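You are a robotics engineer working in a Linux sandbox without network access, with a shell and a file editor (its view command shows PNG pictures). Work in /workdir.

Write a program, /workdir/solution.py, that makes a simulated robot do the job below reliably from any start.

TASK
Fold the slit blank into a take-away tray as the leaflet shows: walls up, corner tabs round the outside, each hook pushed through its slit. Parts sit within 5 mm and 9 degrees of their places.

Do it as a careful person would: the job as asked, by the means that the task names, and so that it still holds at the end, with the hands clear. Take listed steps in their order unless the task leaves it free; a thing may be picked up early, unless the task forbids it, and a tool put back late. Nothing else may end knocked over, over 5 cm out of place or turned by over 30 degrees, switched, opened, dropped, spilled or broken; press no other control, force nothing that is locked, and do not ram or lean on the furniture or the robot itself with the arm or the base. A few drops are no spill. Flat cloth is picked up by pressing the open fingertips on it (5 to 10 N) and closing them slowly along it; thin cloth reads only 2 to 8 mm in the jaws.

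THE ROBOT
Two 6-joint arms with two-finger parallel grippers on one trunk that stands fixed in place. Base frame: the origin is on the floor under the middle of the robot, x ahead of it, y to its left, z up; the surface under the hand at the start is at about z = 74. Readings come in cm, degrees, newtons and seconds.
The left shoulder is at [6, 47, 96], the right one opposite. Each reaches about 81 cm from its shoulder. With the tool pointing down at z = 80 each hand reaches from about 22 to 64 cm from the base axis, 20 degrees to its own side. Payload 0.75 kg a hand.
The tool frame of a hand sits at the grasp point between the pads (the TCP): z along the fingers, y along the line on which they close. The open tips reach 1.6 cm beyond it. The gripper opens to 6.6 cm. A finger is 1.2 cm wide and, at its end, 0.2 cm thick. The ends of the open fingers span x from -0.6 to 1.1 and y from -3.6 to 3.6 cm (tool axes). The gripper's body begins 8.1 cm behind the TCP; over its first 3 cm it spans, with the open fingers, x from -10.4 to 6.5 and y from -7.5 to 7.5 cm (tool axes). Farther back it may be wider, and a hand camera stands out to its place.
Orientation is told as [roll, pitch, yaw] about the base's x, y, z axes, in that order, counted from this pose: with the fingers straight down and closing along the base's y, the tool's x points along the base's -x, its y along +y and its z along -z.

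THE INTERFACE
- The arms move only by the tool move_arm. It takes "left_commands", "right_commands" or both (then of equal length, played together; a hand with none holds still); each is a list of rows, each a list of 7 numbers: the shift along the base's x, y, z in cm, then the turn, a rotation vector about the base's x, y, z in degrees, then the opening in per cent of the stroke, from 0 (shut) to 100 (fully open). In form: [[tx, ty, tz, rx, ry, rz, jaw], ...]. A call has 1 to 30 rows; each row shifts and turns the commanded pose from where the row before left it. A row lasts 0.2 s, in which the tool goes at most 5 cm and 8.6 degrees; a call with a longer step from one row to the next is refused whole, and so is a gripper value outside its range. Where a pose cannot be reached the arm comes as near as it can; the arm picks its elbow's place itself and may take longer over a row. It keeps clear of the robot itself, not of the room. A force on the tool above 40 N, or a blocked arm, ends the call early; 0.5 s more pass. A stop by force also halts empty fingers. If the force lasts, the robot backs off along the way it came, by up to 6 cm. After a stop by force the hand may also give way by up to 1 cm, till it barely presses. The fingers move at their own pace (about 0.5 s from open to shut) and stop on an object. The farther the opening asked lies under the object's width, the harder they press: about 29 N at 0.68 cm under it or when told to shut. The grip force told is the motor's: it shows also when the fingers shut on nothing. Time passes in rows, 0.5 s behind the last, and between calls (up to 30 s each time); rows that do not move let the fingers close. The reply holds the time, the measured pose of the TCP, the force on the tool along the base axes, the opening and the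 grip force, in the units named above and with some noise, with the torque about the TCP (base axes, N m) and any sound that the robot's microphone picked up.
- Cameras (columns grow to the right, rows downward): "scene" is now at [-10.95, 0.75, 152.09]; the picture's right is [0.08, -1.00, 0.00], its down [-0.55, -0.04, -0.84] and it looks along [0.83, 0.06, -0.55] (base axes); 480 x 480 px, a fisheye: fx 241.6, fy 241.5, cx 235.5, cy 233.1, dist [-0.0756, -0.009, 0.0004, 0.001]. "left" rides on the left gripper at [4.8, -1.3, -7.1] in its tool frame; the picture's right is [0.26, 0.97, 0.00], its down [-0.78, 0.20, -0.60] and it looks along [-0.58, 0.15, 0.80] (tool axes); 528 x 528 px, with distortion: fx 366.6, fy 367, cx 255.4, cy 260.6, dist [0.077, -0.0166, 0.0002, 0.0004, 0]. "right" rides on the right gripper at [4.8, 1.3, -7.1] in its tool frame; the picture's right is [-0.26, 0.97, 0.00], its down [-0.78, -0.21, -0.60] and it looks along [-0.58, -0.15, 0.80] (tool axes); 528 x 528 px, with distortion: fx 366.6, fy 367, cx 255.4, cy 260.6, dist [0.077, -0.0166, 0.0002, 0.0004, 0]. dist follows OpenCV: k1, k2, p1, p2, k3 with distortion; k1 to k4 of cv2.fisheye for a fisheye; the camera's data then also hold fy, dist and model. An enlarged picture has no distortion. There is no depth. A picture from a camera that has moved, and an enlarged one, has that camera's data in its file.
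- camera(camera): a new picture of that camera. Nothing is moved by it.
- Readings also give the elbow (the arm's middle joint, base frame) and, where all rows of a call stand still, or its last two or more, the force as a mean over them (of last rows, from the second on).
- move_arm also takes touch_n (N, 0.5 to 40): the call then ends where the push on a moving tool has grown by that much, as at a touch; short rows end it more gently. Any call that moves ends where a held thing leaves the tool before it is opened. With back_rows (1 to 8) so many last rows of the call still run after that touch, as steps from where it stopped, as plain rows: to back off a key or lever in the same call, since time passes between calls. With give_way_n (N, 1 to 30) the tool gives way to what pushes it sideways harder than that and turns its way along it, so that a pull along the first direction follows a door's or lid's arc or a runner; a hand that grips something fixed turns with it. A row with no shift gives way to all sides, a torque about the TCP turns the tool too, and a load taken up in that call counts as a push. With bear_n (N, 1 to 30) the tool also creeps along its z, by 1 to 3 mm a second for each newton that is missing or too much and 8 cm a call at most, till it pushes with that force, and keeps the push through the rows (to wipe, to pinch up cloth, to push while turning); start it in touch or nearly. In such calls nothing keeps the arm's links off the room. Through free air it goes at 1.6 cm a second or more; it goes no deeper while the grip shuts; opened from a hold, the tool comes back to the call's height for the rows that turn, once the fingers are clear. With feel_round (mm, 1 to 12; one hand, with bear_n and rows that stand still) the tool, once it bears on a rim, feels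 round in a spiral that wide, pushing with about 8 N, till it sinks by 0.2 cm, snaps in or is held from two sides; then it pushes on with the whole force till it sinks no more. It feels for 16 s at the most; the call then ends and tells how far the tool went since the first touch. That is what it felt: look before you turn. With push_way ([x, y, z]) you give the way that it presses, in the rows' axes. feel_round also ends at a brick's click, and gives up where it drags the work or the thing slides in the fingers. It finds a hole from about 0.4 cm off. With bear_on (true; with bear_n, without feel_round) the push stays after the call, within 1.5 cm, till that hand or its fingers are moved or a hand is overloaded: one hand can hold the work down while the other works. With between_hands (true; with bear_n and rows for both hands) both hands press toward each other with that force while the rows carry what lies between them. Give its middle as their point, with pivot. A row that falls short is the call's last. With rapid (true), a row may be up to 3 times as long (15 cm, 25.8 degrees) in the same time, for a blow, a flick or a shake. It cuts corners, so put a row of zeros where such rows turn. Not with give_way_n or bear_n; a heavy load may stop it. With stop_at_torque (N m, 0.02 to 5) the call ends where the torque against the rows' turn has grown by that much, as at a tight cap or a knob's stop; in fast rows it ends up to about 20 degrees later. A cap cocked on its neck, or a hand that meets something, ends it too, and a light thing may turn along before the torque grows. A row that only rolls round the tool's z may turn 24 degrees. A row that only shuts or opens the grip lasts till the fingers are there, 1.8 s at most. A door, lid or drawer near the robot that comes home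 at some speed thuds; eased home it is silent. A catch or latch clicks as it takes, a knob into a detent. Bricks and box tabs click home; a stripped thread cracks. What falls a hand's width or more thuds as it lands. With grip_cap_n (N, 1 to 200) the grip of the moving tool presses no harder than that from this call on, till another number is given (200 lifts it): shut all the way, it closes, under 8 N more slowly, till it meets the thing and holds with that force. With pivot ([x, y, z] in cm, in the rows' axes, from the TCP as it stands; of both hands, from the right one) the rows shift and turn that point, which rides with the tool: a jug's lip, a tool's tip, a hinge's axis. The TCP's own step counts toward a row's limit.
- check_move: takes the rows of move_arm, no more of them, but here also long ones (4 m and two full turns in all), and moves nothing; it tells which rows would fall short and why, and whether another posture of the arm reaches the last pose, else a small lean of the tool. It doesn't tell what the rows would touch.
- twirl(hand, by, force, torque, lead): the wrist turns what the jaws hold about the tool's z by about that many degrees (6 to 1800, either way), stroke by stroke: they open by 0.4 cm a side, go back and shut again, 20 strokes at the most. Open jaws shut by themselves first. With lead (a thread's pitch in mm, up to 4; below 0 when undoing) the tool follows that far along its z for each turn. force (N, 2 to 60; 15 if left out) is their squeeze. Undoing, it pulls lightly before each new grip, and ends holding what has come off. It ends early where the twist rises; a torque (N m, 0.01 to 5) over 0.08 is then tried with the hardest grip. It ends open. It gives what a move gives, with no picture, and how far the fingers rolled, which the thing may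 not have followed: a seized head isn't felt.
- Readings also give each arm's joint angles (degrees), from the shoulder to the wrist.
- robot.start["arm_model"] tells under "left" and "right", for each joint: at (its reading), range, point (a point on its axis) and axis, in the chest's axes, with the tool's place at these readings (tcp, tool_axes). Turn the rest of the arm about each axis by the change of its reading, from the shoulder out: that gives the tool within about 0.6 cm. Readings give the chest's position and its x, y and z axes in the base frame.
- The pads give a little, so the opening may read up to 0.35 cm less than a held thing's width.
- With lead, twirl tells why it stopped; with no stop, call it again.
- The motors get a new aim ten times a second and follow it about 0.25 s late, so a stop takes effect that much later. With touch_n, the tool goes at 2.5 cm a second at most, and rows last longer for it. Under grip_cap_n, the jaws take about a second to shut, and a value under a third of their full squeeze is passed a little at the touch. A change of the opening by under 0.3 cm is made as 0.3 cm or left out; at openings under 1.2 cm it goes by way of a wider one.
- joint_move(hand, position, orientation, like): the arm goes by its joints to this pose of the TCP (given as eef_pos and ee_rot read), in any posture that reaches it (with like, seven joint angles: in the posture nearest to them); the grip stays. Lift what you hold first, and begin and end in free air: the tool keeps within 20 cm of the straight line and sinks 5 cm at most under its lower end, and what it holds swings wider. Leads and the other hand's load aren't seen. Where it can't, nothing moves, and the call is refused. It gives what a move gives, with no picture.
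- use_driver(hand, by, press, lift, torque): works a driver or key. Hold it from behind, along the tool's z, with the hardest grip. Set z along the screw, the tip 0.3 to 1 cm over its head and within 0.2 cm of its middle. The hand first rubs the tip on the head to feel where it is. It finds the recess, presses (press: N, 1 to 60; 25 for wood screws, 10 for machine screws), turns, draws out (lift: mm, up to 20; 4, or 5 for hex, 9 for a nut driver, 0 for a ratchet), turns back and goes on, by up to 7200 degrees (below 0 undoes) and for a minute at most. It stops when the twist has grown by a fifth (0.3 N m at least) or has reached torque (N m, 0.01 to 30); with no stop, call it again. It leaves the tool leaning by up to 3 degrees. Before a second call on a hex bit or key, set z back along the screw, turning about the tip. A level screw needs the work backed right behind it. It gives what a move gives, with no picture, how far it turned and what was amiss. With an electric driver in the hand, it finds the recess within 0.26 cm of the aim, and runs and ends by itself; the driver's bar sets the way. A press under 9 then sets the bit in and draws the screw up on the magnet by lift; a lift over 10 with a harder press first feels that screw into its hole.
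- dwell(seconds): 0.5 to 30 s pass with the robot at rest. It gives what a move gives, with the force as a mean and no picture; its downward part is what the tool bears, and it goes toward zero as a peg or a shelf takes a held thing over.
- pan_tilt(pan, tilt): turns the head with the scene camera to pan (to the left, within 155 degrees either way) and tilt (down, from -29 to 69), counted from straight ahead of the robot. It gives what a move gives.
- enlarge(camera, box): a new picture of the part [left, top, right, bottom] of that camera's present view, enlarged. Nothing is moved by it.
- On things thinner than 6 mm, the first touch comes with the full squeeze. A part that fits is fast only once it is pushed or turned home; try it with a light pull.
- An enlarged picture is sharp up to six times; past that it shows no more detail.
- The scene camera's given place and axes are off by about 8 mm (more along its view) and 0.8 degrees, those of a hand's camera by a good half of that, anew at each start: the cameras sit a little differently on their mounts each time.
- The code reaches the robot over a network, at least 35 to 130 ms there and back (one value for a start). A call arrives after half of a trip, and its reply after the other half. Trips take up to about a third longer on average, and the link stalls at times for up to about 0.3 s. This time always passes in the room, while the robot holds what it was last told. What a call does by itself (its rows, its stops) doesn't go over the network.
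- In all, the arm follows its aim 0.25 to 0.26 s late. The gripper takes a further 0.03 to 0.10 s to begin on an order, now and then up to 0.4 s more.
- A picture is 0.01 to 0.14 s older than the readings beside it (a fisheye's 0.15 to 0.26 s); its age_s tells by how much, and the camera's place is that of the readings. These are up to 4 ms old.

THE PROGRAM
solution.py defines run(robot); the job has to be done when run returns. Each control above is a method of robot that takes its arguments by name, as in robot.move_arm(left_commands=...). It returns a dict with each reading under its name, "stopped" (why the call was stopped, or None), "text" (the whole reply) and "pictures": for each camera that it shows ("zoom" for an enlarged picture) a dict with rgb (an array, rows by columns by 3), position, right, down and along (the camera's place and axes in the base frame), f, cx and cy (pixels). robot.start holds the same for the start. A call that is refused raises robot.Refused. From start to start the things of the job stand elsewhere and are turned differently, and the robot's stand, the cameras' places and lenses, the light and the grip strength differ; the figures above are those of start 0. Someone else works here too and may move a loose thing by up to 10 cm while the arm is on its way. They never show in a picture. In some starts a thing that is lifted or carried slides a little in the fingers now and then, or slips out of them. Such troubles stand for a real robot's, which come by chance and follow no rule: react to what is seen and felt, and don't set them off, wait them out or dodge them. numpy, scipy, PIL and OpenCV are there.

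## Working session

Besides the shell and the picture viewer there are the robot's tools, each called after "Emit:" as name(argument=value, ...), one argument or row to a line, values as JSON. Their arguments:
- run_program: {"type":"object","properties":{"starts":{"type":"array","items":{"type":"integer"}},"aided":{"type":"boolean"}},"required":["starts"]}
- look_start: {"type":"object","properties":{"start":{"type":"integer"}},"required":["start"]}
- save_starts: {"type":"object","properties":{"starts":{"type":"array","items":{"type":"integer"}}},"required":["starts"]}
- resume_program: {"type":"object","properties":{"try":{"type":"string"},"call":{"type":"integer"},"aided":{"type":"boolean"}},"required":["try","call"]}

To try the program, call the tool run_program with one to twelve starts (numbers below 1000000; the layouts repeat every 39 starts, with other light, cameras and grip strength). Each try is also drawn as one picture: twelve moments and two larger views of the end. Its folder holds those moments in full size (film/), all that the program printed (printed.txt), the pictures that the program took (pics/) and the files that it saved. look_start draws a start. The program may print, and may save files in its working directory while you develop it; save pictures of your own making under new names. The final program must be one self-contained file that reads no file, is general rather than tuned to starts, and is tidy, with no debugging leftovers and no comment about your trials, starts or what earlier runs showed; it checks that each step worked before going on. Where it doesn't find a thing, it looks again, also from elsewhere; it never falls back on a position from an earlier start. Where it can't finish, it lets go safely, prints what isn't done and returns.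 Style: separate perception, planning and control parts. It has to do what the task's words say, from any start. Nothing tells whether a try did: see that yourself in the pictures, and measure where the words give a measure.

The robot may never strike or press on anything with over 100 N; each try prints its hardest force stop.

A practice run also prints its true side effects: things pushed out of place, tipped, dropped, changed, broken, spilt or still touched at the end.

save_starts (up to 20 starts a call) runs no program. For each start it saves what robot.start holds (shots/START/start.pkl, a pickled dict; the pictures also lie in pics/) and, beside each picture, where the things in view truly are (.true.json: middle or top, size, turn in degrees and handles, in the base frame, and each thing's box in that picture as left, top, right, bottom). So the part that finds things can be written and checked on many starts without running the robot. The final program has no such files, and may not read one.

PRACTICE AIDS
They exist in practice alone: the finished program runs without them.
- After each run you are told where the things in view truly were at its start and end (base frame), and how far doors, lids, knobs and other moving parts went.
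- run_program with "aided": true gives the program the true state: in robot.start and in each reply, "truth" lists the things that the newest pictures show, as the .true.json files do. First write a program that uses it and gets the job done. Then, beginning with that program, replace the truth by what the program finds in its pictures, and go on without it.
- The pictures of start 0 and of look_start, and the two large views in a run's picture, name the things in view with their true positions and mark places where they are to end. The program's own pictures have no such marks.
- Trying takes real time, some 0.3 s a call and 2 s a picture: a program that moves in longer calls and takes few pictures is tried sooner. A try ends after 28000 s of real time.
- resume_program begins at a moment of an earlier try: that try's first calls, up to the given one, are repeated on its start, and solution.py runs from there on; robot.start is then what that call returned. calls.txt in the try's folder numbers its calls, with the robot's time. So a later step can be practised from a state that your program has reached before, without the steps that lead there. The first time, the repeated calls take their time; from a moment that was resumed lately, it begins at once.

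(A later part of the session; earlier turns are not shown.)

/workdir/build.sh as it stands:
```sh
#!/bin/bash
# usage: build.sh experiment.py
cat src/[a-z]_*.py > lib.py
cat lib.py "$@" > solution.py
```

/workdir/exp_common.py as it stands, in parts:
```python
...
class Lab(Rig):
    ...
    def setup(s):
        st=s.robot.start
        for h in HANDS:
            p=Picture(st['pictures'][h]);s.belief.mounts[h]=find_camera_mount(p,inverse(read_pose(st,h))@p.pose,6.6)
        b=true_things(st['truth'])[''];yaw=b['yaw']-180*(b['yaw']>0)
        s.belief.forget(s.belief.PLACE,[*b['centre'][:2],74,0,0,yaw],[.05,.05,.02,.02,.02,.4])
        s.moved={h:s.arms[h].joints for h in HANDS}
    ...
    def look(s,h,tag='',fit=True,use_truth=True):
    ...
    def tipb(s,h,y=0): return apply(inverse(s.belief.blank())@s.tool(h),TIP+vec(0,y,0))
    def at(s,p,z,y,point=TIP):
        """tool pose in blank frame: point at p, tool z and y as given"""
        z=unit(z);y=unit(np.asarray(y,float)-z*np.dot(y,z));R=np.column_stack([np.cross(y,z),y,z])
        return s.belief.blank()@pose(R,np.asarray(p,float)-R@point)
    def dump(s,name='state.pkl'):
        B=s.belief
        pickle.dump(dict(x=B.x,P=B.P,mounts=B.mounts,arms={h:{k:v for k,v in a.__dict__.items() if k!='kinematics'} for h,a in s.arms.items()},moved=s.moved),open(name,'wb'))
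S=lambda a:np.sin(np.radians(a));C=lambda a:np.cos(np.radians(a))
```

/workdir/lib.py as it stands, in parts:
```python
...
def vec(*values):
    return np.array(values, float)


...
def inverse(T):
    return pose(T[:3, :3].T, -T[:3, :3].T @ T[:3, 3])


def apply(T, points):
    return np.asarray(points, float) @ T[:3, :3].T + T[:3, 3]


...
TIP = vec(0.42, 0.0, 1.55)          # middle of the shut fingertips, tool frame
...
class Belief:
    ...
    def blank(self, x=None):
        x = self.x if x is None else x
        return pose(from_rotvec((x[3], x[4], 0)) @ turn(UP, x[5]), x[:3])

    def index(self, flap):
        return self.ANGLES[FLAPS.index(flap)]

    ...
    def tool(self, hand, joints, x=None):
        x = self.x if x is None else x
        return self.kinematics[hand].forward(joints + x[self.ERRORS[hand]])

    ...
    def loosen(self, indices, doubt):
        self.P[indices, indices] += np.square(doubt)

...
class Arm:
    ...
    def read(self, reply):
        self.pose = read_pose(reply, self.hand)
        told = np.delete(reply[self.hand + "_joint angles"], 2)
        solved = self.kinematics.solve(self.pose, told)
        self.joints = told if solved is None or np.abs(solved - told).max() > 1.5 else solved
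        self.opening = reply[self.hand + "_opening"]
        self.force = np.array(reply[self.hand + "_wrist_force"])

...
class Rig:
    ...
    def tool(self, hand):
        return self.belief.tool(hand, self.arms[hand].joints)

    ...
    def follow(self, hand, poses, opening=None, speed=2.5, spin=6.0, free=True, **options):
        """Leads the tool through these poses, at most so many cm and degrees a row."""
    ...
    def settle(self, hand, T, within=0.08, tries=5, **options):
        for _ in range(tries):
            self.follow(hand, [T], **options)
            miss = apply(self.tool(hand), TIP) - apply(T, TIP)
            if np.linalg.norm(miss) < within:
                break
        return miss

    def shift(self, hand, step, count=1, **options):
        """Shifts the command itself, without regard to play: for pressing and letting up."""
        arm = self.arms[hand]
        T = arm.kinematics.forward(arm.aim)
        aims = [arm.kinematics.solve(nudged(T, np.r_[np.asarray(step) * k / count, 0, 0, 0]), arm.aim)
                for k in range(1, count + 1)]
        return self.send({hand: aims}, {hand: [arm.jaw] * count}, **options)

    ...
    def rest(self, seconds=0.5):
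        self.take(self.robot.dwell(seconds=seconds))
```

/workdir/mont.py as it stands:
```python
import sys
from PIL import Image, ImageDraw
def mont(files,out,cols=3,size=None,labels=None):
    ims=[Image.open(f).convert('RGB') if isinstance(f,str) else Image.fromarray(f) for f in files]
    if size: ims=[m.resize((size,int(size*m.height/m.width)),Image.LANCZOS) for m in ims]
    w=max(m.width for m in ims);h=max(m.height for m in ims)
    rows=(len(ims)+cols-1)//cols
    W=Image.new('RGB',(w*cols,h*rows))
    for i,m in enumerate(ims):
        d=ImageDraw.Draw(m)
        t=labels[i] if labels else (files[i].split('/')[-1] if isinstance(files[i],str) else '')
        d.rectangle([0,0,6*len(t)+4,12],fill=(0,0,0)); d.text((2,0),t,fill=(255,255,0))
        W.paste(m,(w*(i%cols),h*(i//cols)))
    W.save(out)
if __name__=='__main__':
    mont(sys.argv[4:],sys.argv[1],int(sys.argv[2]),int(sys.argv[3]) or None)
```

```bash
cd /workdir && cat src/e_ctrl.py exp_common.py e1.py v.sh
```

```text
# ---------------------------------------------------------------- control

class Trouble(Exception):
    """A step could not be done."""


class Arm:
    """One arm's readings and command, with the play that friction leaves between the two."""
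    PLAY = vec(0.18, 1.0, 0.5, 0.2, 0.25, 0.18)

    def __init__(self, start, hand):
        self.hand, self.kinematics = hand, Kinematics(start, hand)
        self.joints = np.delete(start[hand + "_joint angles"], 2)
        self.read(start)
        self.aim = self.joints.copy()
        self.lag = np.zeros(6)
        self.heading = np.zeros(6)
        self.jaw = 100.0

    def read(self, reply):
        self.pose = read_pose(reply, self.hand)
        told = np.delete(reply[self.hand + "_joint angles"], 2)
        solved = self.kinematics.solve(self.pose, told)
        self.joints = told if solved is None or np.abs(solved - told).max() > 1.5 else solved
        self.opening = reply[self.hand + "_opening"]
        self.force = np.array(reply[self.hand + "_wrist_force"])

    def aims_for(self, path):
        """Joint aims that lead the joints through these angles in spite of their play."""
        aims, at, aim = [], self.joints, self.aim
        for joints in path:
            moving = np.abs(joints - at) > 0.25 * self.PLAY**0.5 * 0.5
            self.heading = np.where(moving, np.sign(joints - at), self.heading)
            aim = np.where(moving, joints + self.lag + self.heading * self.PLAY, aim)
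            at = np.where(moving, joints, at)
            aims.append(aim)
        return aims

    def learn(self, before):
        """After a free move: how far the joints that moved came to rest from their aims."""
        moved = np.abs(self.joints - before) > 0.15
        seen = self.aim - self.joints - self.heading * self.PLAY
        beyond = self.heading * (seen - self.lag) > 0
        self.lag = np.where(moved | beyond, self.lag + 0.7 * (seen - self.lag), self.lag)


class Rig:
    """Moves the hands to true poses, as far as the belief knows the readings' errors."""

    def __init__(self, robot):
        self.robot = robot
        self.arms = {hand: Arm(robot.start, hand) for hand in HANDS}
        self.belief = Belief({hand: arm.kinematics for hand, arm in self.arms.items()})
        self.reply = robot.start
        self.sounds = []

    def tool(self, hand):
        return self.belief.tool(hand, self.arms[hand].joints)

    def joints_for(self, hand, T, near=None):
        arm = self.arms[hand]
        joints = arm.kinematics.solve(T, arm.joints if near is None else near)
        if joints is None:
            raise Trouble("the %s hand cannot reach" % hand)
        return joints - self.belief.x[self.belief.ERRORS[hand]]

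    def take(self, reply):
        self.reply = reply
        for arm in self.arms.values():
            arm.read(reply)
        return reply

    def rows(self, hand, aims, jaws):
        arm = self.arms[hand]
        poses = [arm.kinematics.forward(q) for q in [arm.aim] + aims]
        return [[*map(float, difference(b, a)), float(jaw)] for a, b, jaw in zip(poses, poses[1:], jaws)]

    def send(self, aims, jaws, **options):
        """Plays joint aims (lists of equal length by hand); tells whether they ran to their end."""
        count = len(next(iter(aims.values())))
        for first in range(0, count, 30):
            part = slice(first, first + 30)
            commands = {hand + "_commands": self.rows(hand, aims[hand][part], jaws[hand][part]) for hand in aims}
            reply = self.take(self.robot.move_arm(**commands, **options))
            cut = bool(reply["stopped"]) or "out of reach" in reply["text"]
            for hand in aims:
                arm = self.arms[hand]
                arm.aim, arm.jaw = aims[hand][part][-1], jaws[hand][part][-1]
                if cut:
                    arm.aim = arm.joints.copy()
            if cut:
                print("CUT", reply["stopped"], [l for l in reply["text"].split("\n") if "reach" in l])
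                return False
        return True

    def follow(self, hand, poses, opening=None, speed=2.5, spin=6.0, free=True, **options):
        """Leads the tool through these poses, at most so many cm and degrees a row."""
        arm = self.arms[hand]
        at, path = self.tool(hand), []
        for T in poses:
            d = difference(T, at)
            count = int(max(1, np.ceil(np.linalg.norm(d[:3]) / speed), np.ceil(np.linalg.norm(d[3:]) / spin)))
            for k in range(1, count + 1):
                path.append(self.joints_for(hand, between(at, T, k / count), path[-1] if path else None))
            at = T
        jaw = arm.jaw if opening is None else np.clip(100 * opening / STROKE, 0, 100)
        before = arm.joints
        done = self.send({hand: arm.aims_for(path)}, {hand: [jaw] * len(path)}, **options)
        if done and free:
            arm.learn(before)
        return done

    def settle(self, hand, T, within=0.08, tries=5, **options):
        for _ in range(tries):
            self.follow(hand, [T], **options)
            miss = apply(self.tool(hand), TIP) - apply(T, TIP)
            if np.linalg.norm(miss) < within:
                break
        return miss

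    def shift(self, hand, step, count=1, **options):
        """Shifts the command itself, without regard to play: for pressing and letting up."""
        arm = self.arms[hand]
        T = arm.kinematics.forward(arm.aim)
        aims = [arm.kinematics.solve(nudged(T, np.r_[np.asarray(step) * k / count, 0, 0, 0]), arm.aim)
                for k in range(1, count + 1)]
        return self.send({hand: aims}, {hand: [arm.jaw] * count}, **options)

    def grip(self, hand, opening, **options):
        arm = self.arms[hand]
        return self.send({hand: [arm.aim]}, {hand: [float(np.clip(100 * opening / STROKE, 0, 100))]}, **options)

    def rest(self, seconds=0.5):
        self.take(self.robot.dwell(seconds=seconds))


import pickle
from PIL import Image, ImageDraw
np.set_printoptions(precision=2,suppress=True,linewidth=200)
def overlay(fit):
    im=fit.picture.rgb.copy()
    if not hasattr(fit,'uv'): return im
    for u,h,c,l in zip(fit.uv,fit.hit,fit.on_card,fit.lit):
        col=((0,255,255) if c else (0,255,0)) if h else ((255,0,0) if l else (120,120,120))
        cv2.circle(im,(int(u[0]*16),int(u[1]*16)),14,col,-1,cv2.LINE_AA,4)
    return im
def true_things(truth):
    return {t['name'][16:]:t for t in truth if t['name'].startswith('slit')}
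def flap_of(name,t,B):
    p=apply(inverse(B),t['pivot']);sx,sy=int(np.sign(p[0])),int(np.sign(p[1]))
    return ('end',sx) if 'end wall' in name else ('side',sy) if 'side wall' in name else ('tab',sx,sy) if 'tab' in name else ('hook',sx,sy)
NAMES={}
for sx,a in((1,'right'),(-1,'left')):
    NAMES[a+' end wall']=('end',sx)
    for sy,b in((1,'back'),(-1,'front')):
        NAMES[b+' side wall']=('side',sy);NAMES[f'{b} {a} corner tab']=('tab',sx,sy);NAMES[f'{b} {a} hook']=('hook',sx,sy)
SHORT={f:f[0][0].upper()+''.join('+' if k>0 else '-' for k in f[1:]) for f in FLAPS}
class Lab(Rig):
    def __init__(s,robot,start=None):
        super().__init__(robot);s.n=0;s.true={};s.place=None
    def setup(s):
        st=s.robot.start
        for h in HANDS:
            p=Picture(st['pictures'][h]);s.belief.mounts[h]=find_camera_mount(p,inverse(read_pose(st,h))@p.pose,6.6)
        b=true_things(st['truth'])[''];yaw=b['yaw']-180*(b['yaw']>0)
        s.belief.forget(s.belief.PLACE,[*b['centre'][:2],74,0,0,yaw],[.05,.05,.02,.02,.02,.4])
        s.moved={h:s.arms[h].joints for h in HANDS}
    def note(s,r):
        T=true_things(r.get('truth',[]))
        if '' in T: s.place=(T['']['centre'],T['']['yaw'],T['']['tilt'])
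        new={NAMES[k]:t['now'] for k,t in T.items() if k};s.true.update(new);s.new=new
    def tt(s): return ' '.join(f'{SHORT[f]}={a:.0f}' for f,a in s.new.items() if abs(a)>.5)+' '+str(s.place)
    def save(s,im,t):
        im=Image.fromarray(im);d=ImageDraw.Draw(im);d.rectangle([0,12,6*len(t)+4,24],fill=(0,0,0));d.text((2,12),t,fill=(255,255,0));im.save(f'v{s.n:03d}.png');s.n+=1
    def look(s,h,tag='',fit=True,use_truth=True):
        r=s.robot.camera(camera=h);s.note(r);B=s.belief;p=Picture(r['pictures'][h]);q=s.arms[h].joints
        if not fit:
            print(tag,s.tt());s.save(p.rgb,tag+' '+s.tt());return
        if use_truth:
            for f,a in s.new.items(): B.forget([B.index(f)],a,.5)
        d=np.abs(q-s.moved[h]).max();s.moved[h]=q
        Ji=np.linalg.inv(s.arms[h].kinematics.jacobian(q));k=min(1,.15+d/40);e=B.ERRORS[h]
        B.P[np.ix_(e,e)]+=Ji@np.diag((k*vec(.3,.3,.3,1,1,1))**2)@Ji.T
        T0=s.tool(h);F=EdgeFit(B,p,h,q).run()
        if F.count>40 and F.share>.5: F.accept()
        print(tag,h,F.count,'%.2f'%F.share,'corr',difference(s.tool(h),T0),'tip',s.tipb(h),s.tt())
        s.save(overlay(F),tag+' '+s.tt());return F
    def spy(s,P,tag='',half=22):
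        if not hasattr(s,'scene'): s.scene=Picture(s.robot.camera(camera='scene')['pictures']['scene'])
        u,v=s.scene.pixels(apply(inverse(s.scene.pose),[P]))[0]
        r=s.robot.enlarge(camera='scene',box=[int(u-half),int(v-half),int(u+half),int(v+half)]);s.note(r)
        print(tag,s.tt());s.save(r['pictures']['zoom']['rgb'],tag+' '+s.tt())
    def tipb(s,h,y=0): return apply(inverse(s.belief.blank())@s.tool(h),TIP+vec(0,y,0))
    def at(s,p,z,y,point=TIP):
        """tool pose in blank frame: point at p, tool z and y as given"""
        z=unit(z);y=unit(np.asarray(y,float)-z*np.dot(y,z));R=np.column_stack([np.cross(y,z),y,z])
        return s.belief.blank()@pose(R,np.asarray(p,float)-R@point)
    def dump(s,name='state.pkl'):
        B=s.belief
        pickle.dump(dict(x=B.x,P=B.P,mounts=B.mounts,arms={h:{k:v for k,v in a.__dict__.items() if k!='kinematics'} for h,a in s.arms.items()},moved=s.moved),open(name,'wb'))
S=lambda a:np.sin(np.radians(a));C=lambda a:np.cos(np.radians(a))
def run(robot):
    L=Lab(robot);L.setup()
    robot.pan_tilt(pan=-10,tilt=55)
    z=(S(10),0,-C(10))
    L.follow('left',[L.at((-13,-8,8),z,(0,1,0))]);L.rest();L.look('left')
    L.follow('left',[L.at((-6,0,2),z,(0,1,0))],opening=4)
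    L.settle('left',L.at((-6,0,.5),z,(0,1,0)))
    L.shift('left',(0,0,-1.1),4);print('press',L.tipb('left'),L.arms['left'].force)
    L.belief.loosen([0,1,5],[.3,.3,1])
    pt=TIP+vec(0,-3.3-.16,0);y=(-1,0,0);Rb=L.belief.blank()[:3,:3]
    def st(t): print(t,apply(inverse(L.belief.blank())@L.tool('right'),pt),Rb.T@L.arms['right'].force,L.arms['left'].force)
    for a,push in((30,1.0),(45,1.0),(55,1.0),(15,1.2),(45,1.6)):
        print('---',a,push)
        z=(-S(a),0,-C(a))
        L.follow('right',[L.at((20,3,3),z,y,pt)]);L.rest();L.look('right')
        L.settle('right',L.at((19.6,3,.4),z,y,pt));L.rest();L.look('right')
        L.follow('right',[L.at((19.4,3,-.1),z,y,pt)],free=False);st('down')
        L.follow('right',[L.at((19.0,3,-.1),z,y,pt)],free=False);st('in')
        for k in range(3): L.shift('right',Rb@vec(-push/3,0,0),2);st('push')
        for k in range(6):
            L.shift('right',Rb@vec(0,0,.35),3);st('lift')
        L.spy(apply(L.belief.blank(),(17,3,1)))
        if L.true['end',1]>3: break
    L.dump()
#!/bin/bash
# usage: v.sh rundir cols size [first last]
d=$(ls -d runs/$1* | tail -1); f=$(ls $d/v*.png | sed -n "${4:-1},${5:-999}p"); python3 mont.py m0.png $2 $3 $f
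```

```bash
cd /workdir && ls runs; ls runs/011*; ls start0 start0/pics; cat runs/011*/calls.txt | tail -30; cat runs/011*/printed.txt | tail -40; ls shots/33 shots/33/pics; cat shots/33/pics/*scene*.true.json | head -120
```

```text
003_start0
004_start0
005_start0
006_start1
007_start11
008_start11
009_start11
009_start18
010_start33
011_start33
calls.txt
film
film.png
pics
printed.txt
solution.py
state.pkl
v000.png
v001.png
v002.png
v003.png
v004.png
v005.png
v006.png
start0:
pics

start0/pics:
000_left.json
000_left.png
000_right.json
000_right.png
000_scene.json
000_scene.png
26 29.5 s move_arm
27 30.7 s move_arm
28 31.8 s move_arm
29 33.0 s move_arm
30 34.2 s move_arm
31 35.4 s move_arm
32 35.5 s camera
33 35.6 s enlarge
34 37.0 s move_arm
35 38.0 s dwell
36 38.1 s camera
37 39.5 s move_arm
38 40.3 s move_arm
39 41.1 s move_arm
40 41.9 s move_arm
41 42.6 s move_arm
42 43.7 s dwell
43 43.8 s camera
44 44.9 s move_arm
45 45.7 s move_arm
46 46.7 s move_arm
47 47.9 s move_arm
48 48.9 s move_arm
49 50.1 s move_arm
50 51.3 s move_arm
51 52.5 s move_arm
52 53.7 s move_arm
53 54.9 s move_arm
54 56.0 s move_arm
55 56.1 s enlarge
 left 356 0.82 corr [ 0.09  0.22 -0.38  0.71 -0.83 -1.41] tip [-13.59  -8.18   7.24]  ([35.4, 0.9, 74.1], -87.0, 0)
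press [-5.81  0.17  0.02] [-5.   8.3 13.5]
--- 30 1.0
 right 171 0.94 corr [-0.68  0.33 -0.72 -2.69 -3.08  6.38] tip [16.92  1.82  3.5 ]  ([35.5, 0.7, 74.1], -87.0, 0)
 right 161 0.98 corr [ 0.03 -0.03 -0.09 -0.17 -0.43 -0.04] tip [16.61  2.9   1.95]  ([35.5, 0.6, 74.1], -87.0, 0)
down [19.47  3.11 -0.12] [ 5.09 -7.88  6.4 ] [-4.3  7.2 11. ]
in [18.95  3.14  0.  ] [ 4.58 -8.05  3.8 ] [-5.7  7.9 12.1]
push [18.84  3.3   0.07] [ 5.79 -7.92  4.6 ] [-4.7  7.1 12. ]
push [18.27  3.32  0.1 ] [ 4.55 -8.65  4.1 ] [-5.8  7.4 12. ]
push [17.98  3.4   0.1 ] [ 5.02 -7.27  5.3 ] [-5.   7.8 11. ]
lift [17.94  3.37  0.09] [ 3.76 -6.51  1.6 ] [-4.6  7.4 11.3]
lift [17.95  3.34  0.08] [ 1.   -1.96 -1.8 ] [-5.1  7.7 11.1]
lift [18.02  3.2   0.11] [-0.11  1.71 -6.7 ] [-4.7  6.5 11.4]
lift [18.1   3.09  0.33] [-0.86  0.75 -7.5 ] [-4.5  6.6 11.2]
lift [18.08  3.12  0.68] [-0.71 -0.26 -7.5 ] [-4.4  6.4 10.5]
lift [18.09  3.12  0.95] [-0.37  0.52 -7.8 ] [-5.3  7.3 10.7]
  ([35.5, 0.6, 74.1], -87.0, 0)
--- 45 1.0
 right 305 0.86 corr [-0.03  0.03  0.13  0.32 -0.07  0.27] tip [17.47  3.13  5.95]  ([35.5, 0.6, 74.1], -87.0, 0)
 right 175 0.90 corr [ 0.06  0.05  0.03  0.02 -0.13  0.18] tip [17.15  2.93  2.92]  ([35.5, 0.6, 74.1], -87.0, 0)
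down [19.54  2.84 -0.05] [  7.55 -12.61  11.9 ] [-4.6  7.2  9.9]
in [19.42  2.98 -0.04] [ 10.61 -11.57  13.5 ] [-4.7  6.9 10.9]
push [19.23  3.22 -0.05] [  8.98 -12.09  12.6 ] [-5.5  6.2 10.3]
push [18.99  3.46 -0.04] [ 11.1 -11.7  12.8] [-4.7  7.1 10.4]
push [18.91  4.03 -0.05] [ 9.24 -7.1  11.2 ] [-5.1  8.2 11.6]
lift [18.93  3.97 -0.07] [ 5.36 -2.89  4.3 ] [-5.   7.6 10.8]
lift [18.93  3.89 -0.04] [ 4.06  0.99 -0.4 ] [-5.2  7.9 12.5]
lift [18.92  3.69 -0.04] [ 2.53  4.27 -4.8 ] [-4.8  7.7 12.6]
lift [18.88  3.61  0.07] [ 1.17  7.05 -8.4 ] [-4.   7.7 13.6]
lift [18.9   3.62  0.31] [ 0.68  9.08 -9.7 ] [-5.3  7.3 12.8]
lift [18.83  3.63  0.69] [-0.25 10.43 -9.6 ] [-4.6  7.3 12.3]
 E+=9 ([35.5, 0.6, 74.1], -87.0, 0)
shots/33:
pics
start.pkl

shots/33/pics:
000_left.json
000_left.png
000_left.true.json
000_right.json
000_right.png
000_right.true.json
000_scene.json
000_scene.png
000_scene.true.json
{"time_s": 0.0, "things": [{"name": "slit tray blank", "centre": [35.4, 0.9, 74.1], "size": [30.1, 21.8, 0.2], "yaw": -87.0, "tilt": 0, "foot_top_z": [74.0, 74.2], "box": [186, 299, 279, 352]}, {"name": "slit tray blank back left hook", "centre": [47.1, 20.6, 74.1], "moves": "turns", "axis": [1.0, 0.06, 0.0], "pivot": [47.1, 20.1, 74.1], "now": 0.0, "shut_open": [90.0, 0.0]}, {"name": "slit tray blank left end wall", "centre": [34.4, 17.8, 74.1], "handles": [[34.3, 18.9, 74.1]], "moves": "turns", "axis": [1.0, 0.06, 0.0], "pivot": [34.5, 15.9, 74.1], "now": 0.0, "shut_open": [90.0, 0.0], "box": [175, 303, 196, 352]}, {"name": "slit tray blank back left corner tab", "centre": [47.3, 18.4, 74.1], "moves": "turns", "axis": [1.0, 0.06, 0.0], "pivot": [47.3, 16.9, 74.1], "now": 0.0, "shut_open": [90.0, 0.0]}, {"name": "slit tray blank right end wall", "centre": [36.4, -16.1, 74.1], "handles":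 [[36.4, -17.2, 74.1]], "moves": "turns", "axis": [-1.0, -0.06, 0.0], "pivot": [36.2, -14.2, 74.1], "now": 0.0, "shut_open": [90.0, 0.0], "box": [266, 298, 289, 347]}, {"name": "slit tray blank front right corner tab", "centre": [23.4, -16.7, 74.1], "moves": "turns", "axis": [-1.0, -0.06, 0.0], "pivot": [23.4, -15.2, 74.1], "now": 0.0, "shut_open": [90.0, 0.0], "box": [276, 347, 287, 355]}, {"name": "slit tray blank back side wall", "centre": [48.1, 1.6, 74.1], "moves": "turns", "axis": [0.06, -1.0, 0.0], "pivot": [46.2, 1.5, 74.1], "now": 0.0, "shut_open": [90.0, 0.0], "box": [191, 292, 268, 304]}, {"name": "slit tray blank back right corner tab", "centre": [49.2, -15.2, 74.1], "moves": "turns", "axis": [-1.0, -0.06, 0.0], "pivot": [49.1, -13.7, 74.1], "now": 0.0, "shut_open": [90.0, 0.0]}, {"name": "slit tray blank front side wall", "centre": [22.6, 0.1, 74.1], "moves": "turns", "axis": [-0.06, 1.0, 0.0], "pivot": [24.5, 0.2, 74.1], "now": 0.0, "shut_open": [90.0, 0.0], "box": [189, 346, 278, 355]}, {"name": "slit tray blank back right hook", "centre": [49.3, -17.4, 74.1], "moves": "turns", "axis": [-1.0, -0.06, 0.0], "pivot": [49.3, -16.9, 74.1], "now": 0.0, "shut_open": [90.0, 0.0]}]}
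```

View /workdir/start0/pics/000_scene.png

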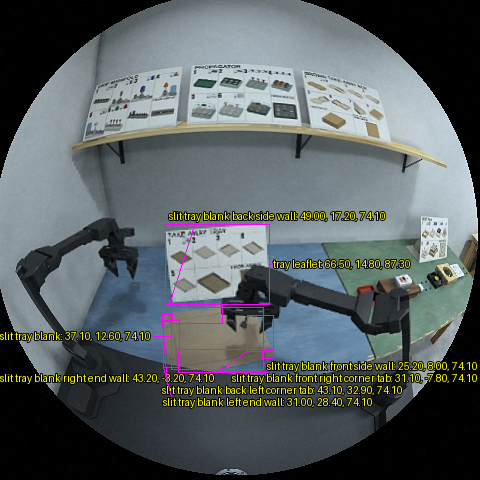

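```bash
cd /workdir && for d in runs/00[3-7]*; do echo $d; ls $d/pics | grep png | tr '\n' ' '; echo; done
```

```text
runs/003_start0
000_left.png 000_right.png 000_scene.png 
runs/004_start0
000_left.png 000_right.png 000_scene.png 002_scene.png 003_zoom.png 004_zoom.png 005_zoom.png 006_zoom.png 007_zoom.png 008_zoom.png 
runs/005_start0
000_left.png 000_right.png 000_scene.png 002_right.png 003_zoom.png 005_right.png 007_right.png 010_right.png 012_scene.png 013_zoom.png 
runs/006_start1
000_left.png 000_right.png 000_scene.png 007_scene.png 008_zoom.png 009_zoom.png 012_zoom.png 015_zoom.png 019_scene.png 020_zoom.png 021_zoom.png 024_zoom.png 027_zoom.png 031_scene.png 032_zoom.png 033_zoom.png 036_zoom.png 039_zoom.png 
runs/007_start11
000_left.png 000_right.png 000_scene.png 004_right.png 005_zoom.png 009_right.png 010_zoom.png 013_right.png 014_zoom.png 019_left.png 020_zoom.png 024_left.png 025_zoom.png 028_left.png 029_zoom.png 033_scene.png 035_right.png 036_zoom.png 037_zoom.png 038_zoom.png 039_zoom.png 
```

```bash
cd /workdir && python3 mont.py m0.png 3 480 runs/004_start0/pics/00[3-8]_zoom.png; cat mont.py
```

```text
import sys
from PIL import Image, ImageDraw
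def mont(files,out,cols=3,size=None,labels=None):
    ims=[Image.open(f).convert('RGB') if isinstance(f,str) else Image.fromarray(f) for f in files]
    if size: ims=[m.resize((size,int(size*m.height/m.width)),Image.LANCZOS) for m in ims]
    w=max(m.width for m in ims);h=max(m.height for m in ims)
    rows=(len(ims)+cols-1)//cols
    W=Image.new('RGB',(w*cols,h*rows))
    for i,m in enumerate(ims):
        d=ImageDraw.Draw(m)
        t=labels[i] if labels else (files[i].split('/')[-1] if isinstance(files[i],str) else '')
        d.rectangle([0,0,6*len(t)+4,12],fill=(0,0,0)); d.text((2,0),t,fill=(255,255,0))
        W.paste(m,(w*(i%cols),h*(i//cols)))
    W.save(out)
if __name__=='__main__':
    mont(sys.argv[4:],sys.argv[1],int(sys.argv[2]),int(sys.argv[3]) or None)
```

View /workdir/m0.png

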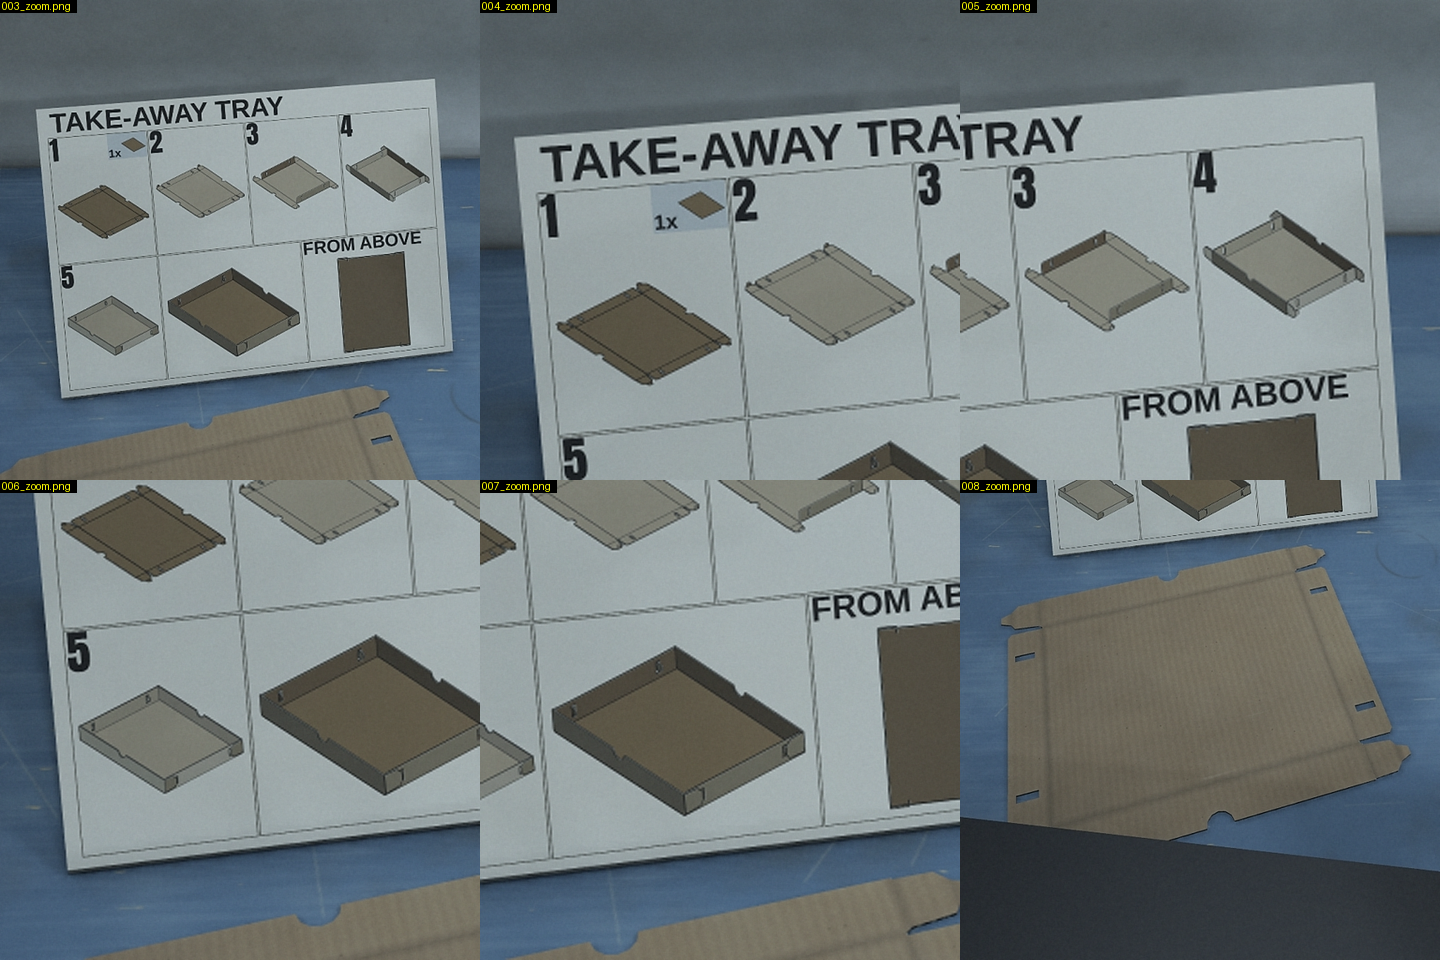

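```bash
cd /workdir && cat > e2.py <<'EOF'
def run(robot):
    L=Lab(robot);L.setup()
    robot.pan_tilt(pan=-10,tilt=55)
    z=(S(10),0,-C(10))
    L.follow('left',[L.at((-13,-8,8),z,(0,1,0))]);L.rest();L.look('left')
    L.follow('left',[L.at((-6,0,2),z,(0,1,0))],opening=4)
    L.settle('left',L.at((-6,0,.5),z,(0,1,0)))
    L.shift('left',(0,0,-1.1),4);print('press',L.tipb('left'),L.arms['left'].force)
    L.belief.loosen([0,1,5],[.3,.3,1])
    pt=TIP+vec(0,-3.3-.16,0);y=(-1,0,0);Rb=L.belief.blank()[:3,:3]
    def st(t): print(t,apply(inverse(L.belief.blank())@L.tool('right'),pt),Rb.T@L.arms['right'].force,L.arms['left'].force)
    a=48;push=1.0
    z=(-S(a),0,-C(a))
    spy=lambda t:L.spy(apply(L.belief.blank(),(17,3,1)),t)
    L.follow('right',[L.at((20,3,3),z,y,pt)]);L.rest();L.look('right')
    L.settle('right',L.at((19.6,3,.4),z,y,pt));L.rest();L.look('right')
    L.follow('right',[L.at((19.4,3,-.1),z,y,pt)],free=False);st('down')
    L.follow('right',[L.at((19.0,3,-.1),z,y,pt)],free=False);st('in')
    for k in range(3): L.shift('right',Rb@vec(-push/3,0,0),2);st('push')
    for k in range(6):
        L.shift('right',Rb@vec(0,0,.35),3);st('lift')
    spy('lift')
    arc=lambda t,r:L.at((15.05+r*C(t),3,.08+r*S(t)),z,y,pt)
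    L.follow('right',[arc(15,3.7),arc(20,3.5),arc(30,3.2)],speed=.2,free=False);st('30');spy('30')
    for t in (60,90,105,120,135,150):
        L.follow('right',[arc(k,3.0) for k in np.arange(35,t+1,5)],speed=.4,free=False);st('at %d'%t);spy('at %d'%t);L.look('right',fit=False)
        if L.true['end',1]<10: break
        L.follow('right',[arc(k,3.0) for k in np.arange(t,14,-15)],speed=1,free=False);spy('off %d'%t)
        if t==120:
            L.rest(30);spy('30 s');L.rest(30);spy('60 s')
    L.dump()
EOF
./build.sh exp_common.py e2.py
```

```text
(no output)
```

Emit:
run_program(
  starts=[33],
  aided=true,
)

```text
start 33: the program ran to its end; ended at 42 s after 39 calls; force stops 0; side effects: none; picture: runs/012_start33/film.png
truly, at the start (base frame, cm): slit tray blank middle [35.4, 0.9, 74.1], turned -87.0 degrees; slit tray blank back left hook middle [47.1, 20.6, 74.1], turned to 0.0 degrees (shut 90.0, open 0.0); slit tray blank left end wall middle [34.4, 17.8, 74.1], turned to 0.0 degrees (shut 90.0, open 0.0); slit tray blank back left corner tab middle [47.3, 18.4, 74.1], turned to 0.0 degrees (shut 90.0, open 0.0); slit tray blank right end wall middle [36.4, -16.1, 74.1], turned to 0.0 degrees (shut 90.0, open 0.0); slit tray blank front right corner tab middle [23.4, -16.7, 74.1], turned to 0.0 degrees (shut 90.0, open 0.0); slit tray blank back side wall middle [48.1, 1.6, 74.1], turned to 0.0 degrees (shut 90.0, open 0.0); slit tray blank back right corner tab middle [49.2, -15.2, 74.1], turned to 0.0 degrees (shut 90.0, open 0.0); slit tray blank front side wall middle [22.6, 0.1, 74.1], turned to 0.0 degrees (shut 90.0, open 0.0); slit tray blank back right hook middle [49.3, -17.4, 74.1], turned to 0.0 degrees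 (shut 90.0, open 0.0)
truly, at the end (base frame, cm): slit tray blank middle [35.3, 2.0, 74.1], turned -86.0 degrees; slit tray blank right end wall middle [36.5, -14.9, 74.1], turned to 0.0 degrees (shut 90.0, open 0.0); slit tray blank back right corner tab middle [49.4, -13.8, 74.1], turned to 0.0 degrees (shut 90.0, open 0.0); slit tray blank back right hook middle [49.5, -16.0, 74.1], turned to 0.0 degrees (shut 90.0, open 0.0); slit tray blank left end wall middle [34.1, 18.9, 74.1], turned to 0.0 degrees (shut 90.0, open 0.0); slit tray blank back side wall middle [48.0, 2.9, 74.1], turned to 0.0 degrees (shut 90.0, open 0.0); slit tray blank front side wall middle [22.5, 1.1, 74.1], turned to 0.0 degrees (shut 90.0, open 0.0); slit tray blank front right corner tab middle [23.6, -15.7, 74.1], turned to 0.0 degrees (shut 90.0, open 0.0); slit tray blank front right hook middle [23.8, -17.9, 74.1], turned to 0.0 degrees (shut 90.0, open 0.0); slit tray blank back left corner tab middle [47.0, 19.7, 74.1], turned to 0.0 degrees (shut 90.0, open 0.0); slit tray blank front left corner tab middle [21.2, 17.9, 74.1], turned to 0.0 degrees (shut 90.0, open 0.0); slit tray blank back left hook middle [46.8, 21.9, 74.1], turned to 0.0 degrees (shut 90.0, open 0.0); tray leaflet middle [74.6, -3.1, 87.3], turned -98.0 degrees
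truly, parts that move: slit tray blank back left hook turns from 90 (shut) to 0 (open) degrees: 0 at the start, 0 to 0 on the way, 0 at the end; slit tray blank left end wall turns from 90 (shut) to 0 (open) degrees: 0 at the start, 0 to 0 on the way, 0 at the end; slit tray blank back left corner tab turns from 90 (shut) to 0 (open) degrees: 0 at the start, 0 to 0 on the way, 0 at the end; slit tray blank right end wall turns from 90 (shut) to 0 (open) degrees: 0 at the start, 0 to 0 on the way, 0 at the end; slit tray blank front right corner tab turns from 90 (shut) to 0 (open) degrees: 0 at the start, 0 to 0 on the way, 0 at the end; slit tray blank back side wall turns from 90 (shut) to 0 (open) degrees: 0 at the start, 0 to 0 on the way, 0 at the end; slit tray blank back right corner tab turns from 90 (shut) to 0 (open) degrees: 0 at the start, 0 to 0 on the way, 0 at the end; slit tray blank front side wall turns from 90 (shut) to 0 (open) degrees: 0 at the start, 0 to 0 on the way, 0 at the end
 left 351 0.81 corr [ 0.1   0.19 -0.37  0.79 -0.85 -1.44] tip [-13.6   -8.12   7.31]  ([35.4, 0.9, 74.1], -87.0, 0)
press [-5.86  0.04  0.55] [ 2.8 -3.4  1. ]
 right 268 0.83 corr [-1.34  0.21 -0.98 -2.92 -2.86  6.29] tip [17.67  1.22  4.33]  ([35.4, 0.9, 74.1], -87.0, 0)
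 right 216 0.85 corr [ 0.01 -0.03  0.01  0.   -0.1  -0.1 ] tip [17.25  2.89  2.75]  ([35.4, 0.9, 74.1], -87.0, 0)
down [19.59  2.97  0.02] [ 7.11 -7.68 11.  ] [ 2.7 -3.5  1.1]
in [19.49  3.15  0.01] [  9.22 -13.2   15.  ] [ 2.9 -3.7  1.5]
push [19.28  3.36  0.02] [ 8.39 -9.86 12.  ] [ 2.8 -3.5  0.7]
push [19.01  3.53  0.02] [ 8.82 -9.38 10.3 ] [ 2.3 -4.   1.1]
push [17.8   3.07  0.03] [ 3.35 -6.79  8.2 ] [ 3.4 -3.5  1. ]
lift [17.8   3.07  0.03] [-0.06 -1.2   2.2 ] [ 2.9 -3.8  1.5]
lift [17.83  3.04  0.03] [-1.91  1.7  -2.3 ] [ 2.6 -3.6  1.2]
lift [17.96  2.89  0.03] [-1.06  0.76 -5.9 ] [ 2.9 -3.3  0. ]
lift [17.98  2.86  0.14] [-1.91  5.51 -7.6 ] [ 3.  -4.4  1. ]
lift [18.01  2.91  0.44] [-2.31  5.53 -8.  ] [ 2.4 -2.9  0.4]
lift [17.99  3.02  0.84] [-1.83  7.01 -8.  ] [ 2.7 -3.6  1.2]
lift  ([35.3, 2.0, 74.1], -86.0, 0)
30 [17.77  3.13  1.81] [ 0.56 -0.83 -7.  ] [ 2.6 -2.8  0.1]
30  ([35.3, 2.0, 74.1], -86.0, 0)
at 60 [16.55  3.04  2.71] [ 1.38 -0.47 -7.3 ] [ 2.6 -3.3  1.5]
at 60  ([35.3, 2.0, 74.1], -86.0, 0)
  ([35.3, 2.0, 74.1], -86.0, 0)
```

```bash
cd /workdir && cat >> exp_common.py <<'EOF'
def press(L,h,force=17,step=.3,show=True):
    for k in range(12):
        L.shift(h,(0,0,-step),2)
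        if L.arms[h].force[2]>force: break
    if show: print('press',k,L.tipb(h),L.arms[h].force)
EOF
sed -i "s/^    L.shift('left',(0,0,-1.1),4);print.*/    press(L,'left')/" e2.py; ./build.sh exp_common.py e2.py
```

```text
(no output)
```

Emit:
run_program(
  starts=[33],
  aided=true,
)

```text
start 33: the program ran to its end; ended at 49 s after 46 calls; force stops 0; side effects: hooked tray is still touched; picture: runs/013_start33/film.png
truly, at the start (base frame, cm): slit tray blank middle [35.4, 0.9, 74.1], turned -87.0 degrees; slit tray blank back left hook middle [47.1, 20.6, 74.1], turned to 0.0 degrees (shut 90.0, open 0.0); slit tray blank left end wall middle [34.4, 17.8, 74.1], turned to 0.0 degrees (shut 90.0, open 0.0); slit tray blank back left corner tab middle [47.3, 18.4, 74.1], turned to 0.0 degrees (shut 90.0, open 0.0); slit tray blank right end wall middle [36.4, -16.1, 74.1], turned to 0.0 degrees (shut 90.0, open 0.0); slit tray blank front right corner tab middle [23.4, -16.7, 74.1], turned to 0.0 degrees (shut 90.0, open 0.0); slit tray blank back side wall middle [48.1, 1.6, 74.1], turned to 0.0 degrees (shut 90.0, open 0.0); slit tray blank back right corner tab middle [49.2, -15.2, 74.1], turned to 0.0 degrees (shut 90.0, open 0.0); slit tray blank front side wall middle [22.6, 0.1, 74.1], turned to 0.0 degrees (shut 90.0, open 0.0); slit tray blank back right hook middle [49.3, -17.4, 74.1], turned to 0.0 degrees (shut 90.0, open 0.0)
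truly, at the end (base frame, cm): slit tray blank middle [35.5, 0.7, 74.1], turned -87.0 degrees; slit tray blank right end wall middle [36.5, -16.3, 74.1], turned to 0.0 degrees (shut 90.0, open 0.0); slit tray blank left end wall middle [34.5, 17.6, 74.1], turned to 0.0 degrees (shut 90.0, open 0.0); slit tray blank back right corner tab middle [49.4, -15.4, 74.1], turned to 0.0 degrees (shut 90.0, open 0.0); slit tray blank back right hook middle [49.5, -17.5, 74.1], turned to -0.0 degrees (shut 90.0, open 0.0); slit tray blank back side wall middle [48.2, 1.4, 74.1], turned to 0.0 degrees (shut 90.0, open 0.0); slit tray blank front side wall middle [22.7, -0.1, 74.1], turned to 0.0 degrees (shut 90.0, open 0.0); slit tray blank back left corner tab middle [47.4, 18.2, 74.1], turned to 0.0 degrees (shut 90.0, open 0.0); slit tray blank front left corner tab middle [21.6, 16.7, 74.1], turned to 0.0 degrees (shut 90.0, open 0.0); slit tray blank front right corner tab middle [23.6, -16.9, 74.1], turned to 0.0 degrees (shut 90.0, open 0.0); slit tray blank front right hook middle [23.7, -19.1, 74.1], turned to -0.0 degrees (shut 90.0, open 0.0); slit tray blank back left hook middle [47.2, 20.4, 74.1], turned to 0.0 degrees (shut 90.0, open 0.0); tray leaflet middle [74.6, -3.1, 87.3], turned -98.0 degrees
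truly, parts that move: slit tray blank back left hook turns from 90 (shut) to 0 (open) degrees: 0 at the start, 0 to 0 on the way, 0 at the end; slit tray blank left end wall turns from 90 (shut) to 0 (open) degrees: 0 at the start, 0 to 0 on the way, 0 at the end; slit tray blank back left corner tab turns from 90 (shut) to 0 (open) degrees: 0 at the start, 0 to 0 on the way, 0 at the end; slit tray blank right end wall turns from 90 (shut) to 0 (open) degrees: 0 at the start, 0 to 8 on the way, 0 at the end; slit tray blank front right corner tab turns from 90 (shut) to 0 (open) degrees: 0 at the start, 0 to 0 on the way, 0 at the end; slit tray blank back side wall turns from 90 (shut) to 0 (open) degrees: 0 at the start, 0 to 0 on the way, 0 at the end; slit tray blank back right corner tab turns from 90 (shut) to 0 (open) degrees: 0 at the start, 0 to 0 on the way, 0 at the end; slit tray blank front side wall turns from 90 (shut) to 0 (open) degrees: 0 at the start, 0 to 0 on the way, 0 at the end
 left 353 0.82 corr [ 0.09  0.22 -0.37  0.72 -0.83 -1.42] tip [-13.59  -8.18   7.24]  ([35.4, 0.9, 74.1], -87.0, 0)
press 9 [-5.59  0.16  0.08] [-5.2  8.6 19.3]
 right 277 0.85 corr [-1.38  0.3  -0.96 -2.87 -2.88  6.31] tip [17.35  1.17  4.42]  ([35.4, 0.8, 74.1], -87.0, 0)
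 right 221 0.91 corr [-0.02 -0.   -0.01 -0.02 -0.12  0.01] tip [17.28  3.02  2.93]  ([35.4, 0.7, 74.1], -87.0, 0)
down [19.46  2.98  0.  ] [ 6.1  -9.73 10.4 ] [-5.6  9.1 18.3]
in [19.35  3.18 -0.  ] [  9.19 -11.8   13.1 ] [-5.9  7.8 17.7]
push [19.2   3.34 -0.01] [  9.95 -12.54  14.8 ] [-5.8  9.2 17.9]
push [18.96  3.8   0.01] [ 8.07 -6.53  9.8 ] [-7.1  9.9 16.5]
push [18.98  4.01  0.01] [ 9.69 -6.12 10.8 ] [-6.   9.8 18.3]
lift [18.98  3.99  0.  ] [ 7.72 -3.61  6.3 ] [-5.8  9.  17.7]
lift [18.95  3.86  0.01] [6.35 0.87 1.7 ] [-5.6  9.2 18.6]
lift [18.96  3.76  0.03] [ 5.48  3.22 -2.2 ] [-6.2  9.6 19. ]
lift [18.96  3.57  0.02] [ 2.96  6.85 -7.6 ] [-6.5  9.8 19.7]
lift [18.95  3.58  0.28] [  1.46   8.74 -10.8 ] [-5.6  8.6 18.7]
lift [18.9   3.59  0.64] [  2.1   9.5 -10.7] [-5.8  8.5 18.6]
lift E+=8 ([35.5, 0.7, 74.1], -87.0, 0)
30 [17.64  3.18  1.85] [ 1.19 -0.26 -8.1 ] [-5.4  8.2 16.9]
30  ([35.5, 0.7, 74.1], -87.0, 0)
at 60 [16.45  3.09  2.79] [ 1.37 -0.57 -6.5 ] [-5.7  8.5 17.1]
at 60  ([35.5, 0.7, 74.1], -87.0, 0)
  ([35.5, 0.7, 74.1], -87.0, 0)
```

```bash
cd /workdir && python3 - <<'EOF'
s=open('e2.py').read()
a=s.index("    for k in range(3): L.shift");b=s.index("    for t in (60,90")
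s=s[:a]+'''    arc=lambda t,r:L.at((15.05+r*C(t),3,.08+r*S(t)),z,y,pt)
    L.follow('right',[arc(-3,3.0)],speed=.3,free=False);st('push')
    for t in (10,20,30,45):
        L.follow('right',[arc(t,3.0)],speed=.2,free=False);st(t);spy(str(t))
    L.follow('right',[arc(45,5.5)],speed=.5,free=False);spy('free')
    L.follow('right',[arc(8,5.5),arc(5,4.2),arc(10,3.0),arc(30,3)],speed=.5,free=False);spy('under')
'''+s[b:]
s=s.replace("a=48","a=35")
open('e2.py','w').write(s)
EOF
./build.sh exp_common.py e2.py
```

```text
(no output)
```

Emit:
run_program(
  starts=[33],
  aided=true,
)

```text
start 33: the program ran to its end; ended at 51 s after 48 calls; force stops 0; side effects: hooked tray is still touched; picture: runs/014_start33/film.png
truly, at the start (base frame, cm): slit tray blank middle [35.4, 0.9, 74.1], turned -87.0 degrees; slit tray blank back left hook middle [47.1, 20.6, 74.1], turned to 0.0 degrees (shut 90.0, open 0.0); slit tray blank left end wall middle [34.4, 17.8, 74.1], turned to 0.0 degrees (shut 90.0, open 0.0); slit tray blank back left corner tab middle [47.3, 18.4, 74.1], turned to 0.0 degrees (shut 90.0, open 0.0); slit tray blank right end wall middle [36.4, -16.1, 74.1], turned to 0.0 degrees (shut 90.0, open 0.0); slit tray blank front right corner tab middle [23.4, -16.7, 74.1], turned to 0.0 degrees (shut 90.0, open 0.0); slit tray blank back side wall middle [48.1, 1.6, 74.1], turned to 0.0 degrees (shut 90.0, open 0.0); slit tray blank back right corner tab middle [49.2, -15.2, 74.1], turned to 0.0 degrees (shut 90.0, open 0.0); slit tray blank front side wall middle [22.6, 0.1, 74.1], turned to 0.0 degrees (shut 90.0, open 0.0); slit tray blank back right hook middle [49.3, -17.4, 74.1], turned to 0.0 degrees (shut 90.0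, open 0.0)
truly, at the end (base frame, cm): slit tray blank middle [35.5, 0.6, 74.1], turned -87.0 degrees; slit tray blank right end wall middle [36.5, -16.3, 74.1], turned to 0.0 degrees (shut 90.0, open 0.0); slit tray blank back right corner tab middle [49.4, -15.4, 74.1], turned to 0.0 degrees (shut 90.0, open 0.0); slit tray blank left end wall middle [34.5, 17.5, 74.1], turned to 0.0 degrees (shut 90.0, open 0.0); slit tray blank back right hook middle [49.5, -17.6, 74.1], turned to -0.0 degrees (shut 90.0, open 0.0); slit tray blank back side wall middle [48.2, 1.4, 74.1], turned to 0.0 degrees (shut 90.0, open 0.0); slit tray blank front side wall middle [22.7, -0.1, 74.1], turned to 0.0 degrees (shut 90.0, open 0.0); slit tray blank front right corner tab middle [23.6, -16.9, 74.1], turned to 0.0 degrees (shut 90.0, open 0.0); slit tray blank front right hook middle [23.7, -19.1, 74.1], turned to -0.0 degrees (shut 90.0, open 0.0); slit tray blank front left corner tab middle [21.6, 16.6, 74.1], turned to 0.0 degrees (shut 90.0, open 0.0); tray leaflet middle [74.6, -3.1, 87.3], turned -98.0 degrees
truly, parts that move: slit tray blank back left hook turns from 90 (shut) to 0 (open) degrees: 0 at the start, 0 to 0 on the way, 0 at the end; slit tray blank left end wall turns from 90 (shut) to 0 (open) degrees: 0 at the start, 0 to 0 on the way, 0 at the end; slit tray blank back left corner tab turns from 90 (shut) to 0 (open) degrees: 0 at the start, 0 to 0 on the way, 0 at the end; slit tray blank right end wall turns from 90 (shut) to 0 (open) degrees: 0 at the start, 0 to 0 on the way, 0 at the end; slit tray blank front right corner tab turns from 90 (shut) to 0 (open) degrees: 0 at the start, 0 to 0 on the way, 0 at the end; slit tray blank back side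 wall turns from 90 (shut) to 0 (open) degrees: 0 at the start, 0 to 0 on the way, 0 at the end; slit tray blank back right corner tab turns from 90 (shut) to 0 (open) degrees: 0 at the start, 0 to 0 on the way, 0 at the end; slit tray blank front side wall turns from 90 (shut) to 0 (open) degrees: 0 at the start, 0 to 0 on the way, 0 at the end
 left 354 0.82 corr [ 0.1   0.21 -0.39  0.83 -0.84 -1.42] tip [-13.6   -8.14   7.31]  ([35.4, 0.9, 74.1], -87.0, 0)
press 9 [-5.4   0.27  0.07] [-4.6  8.  18.1]
 right 175 0.96 corr [-0.86  0.26 -0.81 -2.78 -3.03  6.33] tip [17.01  1.6   3.79]  ([35.4, 0.7, 74.1], -87.0, 0)
 right 165 0.95 corr [ 0.04  0.01 -0.1  -0.1  -0.36  0.02] tip [16.72  3.19  2.63]  ([35.4, 0.7, 74.1], -87.0, 0)
down [19.49  3.   -0.14] [ 6.2  -7.84 10.3 ] [-4.   8.3 17. ]
in [19.41  3.02 -0.12] [  9.83 -12.93  14.  ] [-3.8  8.3 16.7]
push [19.1   3.33 -0.12] [  8.56 -10.46   7.8 ] [-5.3  7.2 18.2]
10 [17.93  3.13  0.61] [-0.45  1.02 -7.1 ] [-5.2  7.4 18. ]
10  ([35.5, 0.7, 74.1], -87.0, 0)
20 [17.93  2.91  0.95] [-3.96  8.52 -7.5 ] [-3.3  6.7 18.6]
20  ([35.5, 0.7, 74.1], -87.0, 0)
30 [17.62  2.99  1.49] [ 0.75 -1.04 -6.7 ] [-4.1  5.6 17.6]
30  ([35.5, 0.6, 74.1], -87.0, 0)
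45 [17.06  2.96  2.16] [-0.88 -1.56 -6.8 ] [-4.9  6.9 17.3]
45  ([35.5, 0.6, 74.1], -87.0, 0)
free  ([35.5, 0.6, 74.1], -87.0, 0)
under  ([35.5, 0.6, 74.1], -87.0, 0)
at 60 [16.55  2.98  2.48] [ 0.55 -0.93 -7.  ] [-4.   6.7 17.5]
at 60  ([35.5, 0.6, 74.1], -87.0, 0)
  ([35.5, 0.6, 74.1], -87.0, 0)
```

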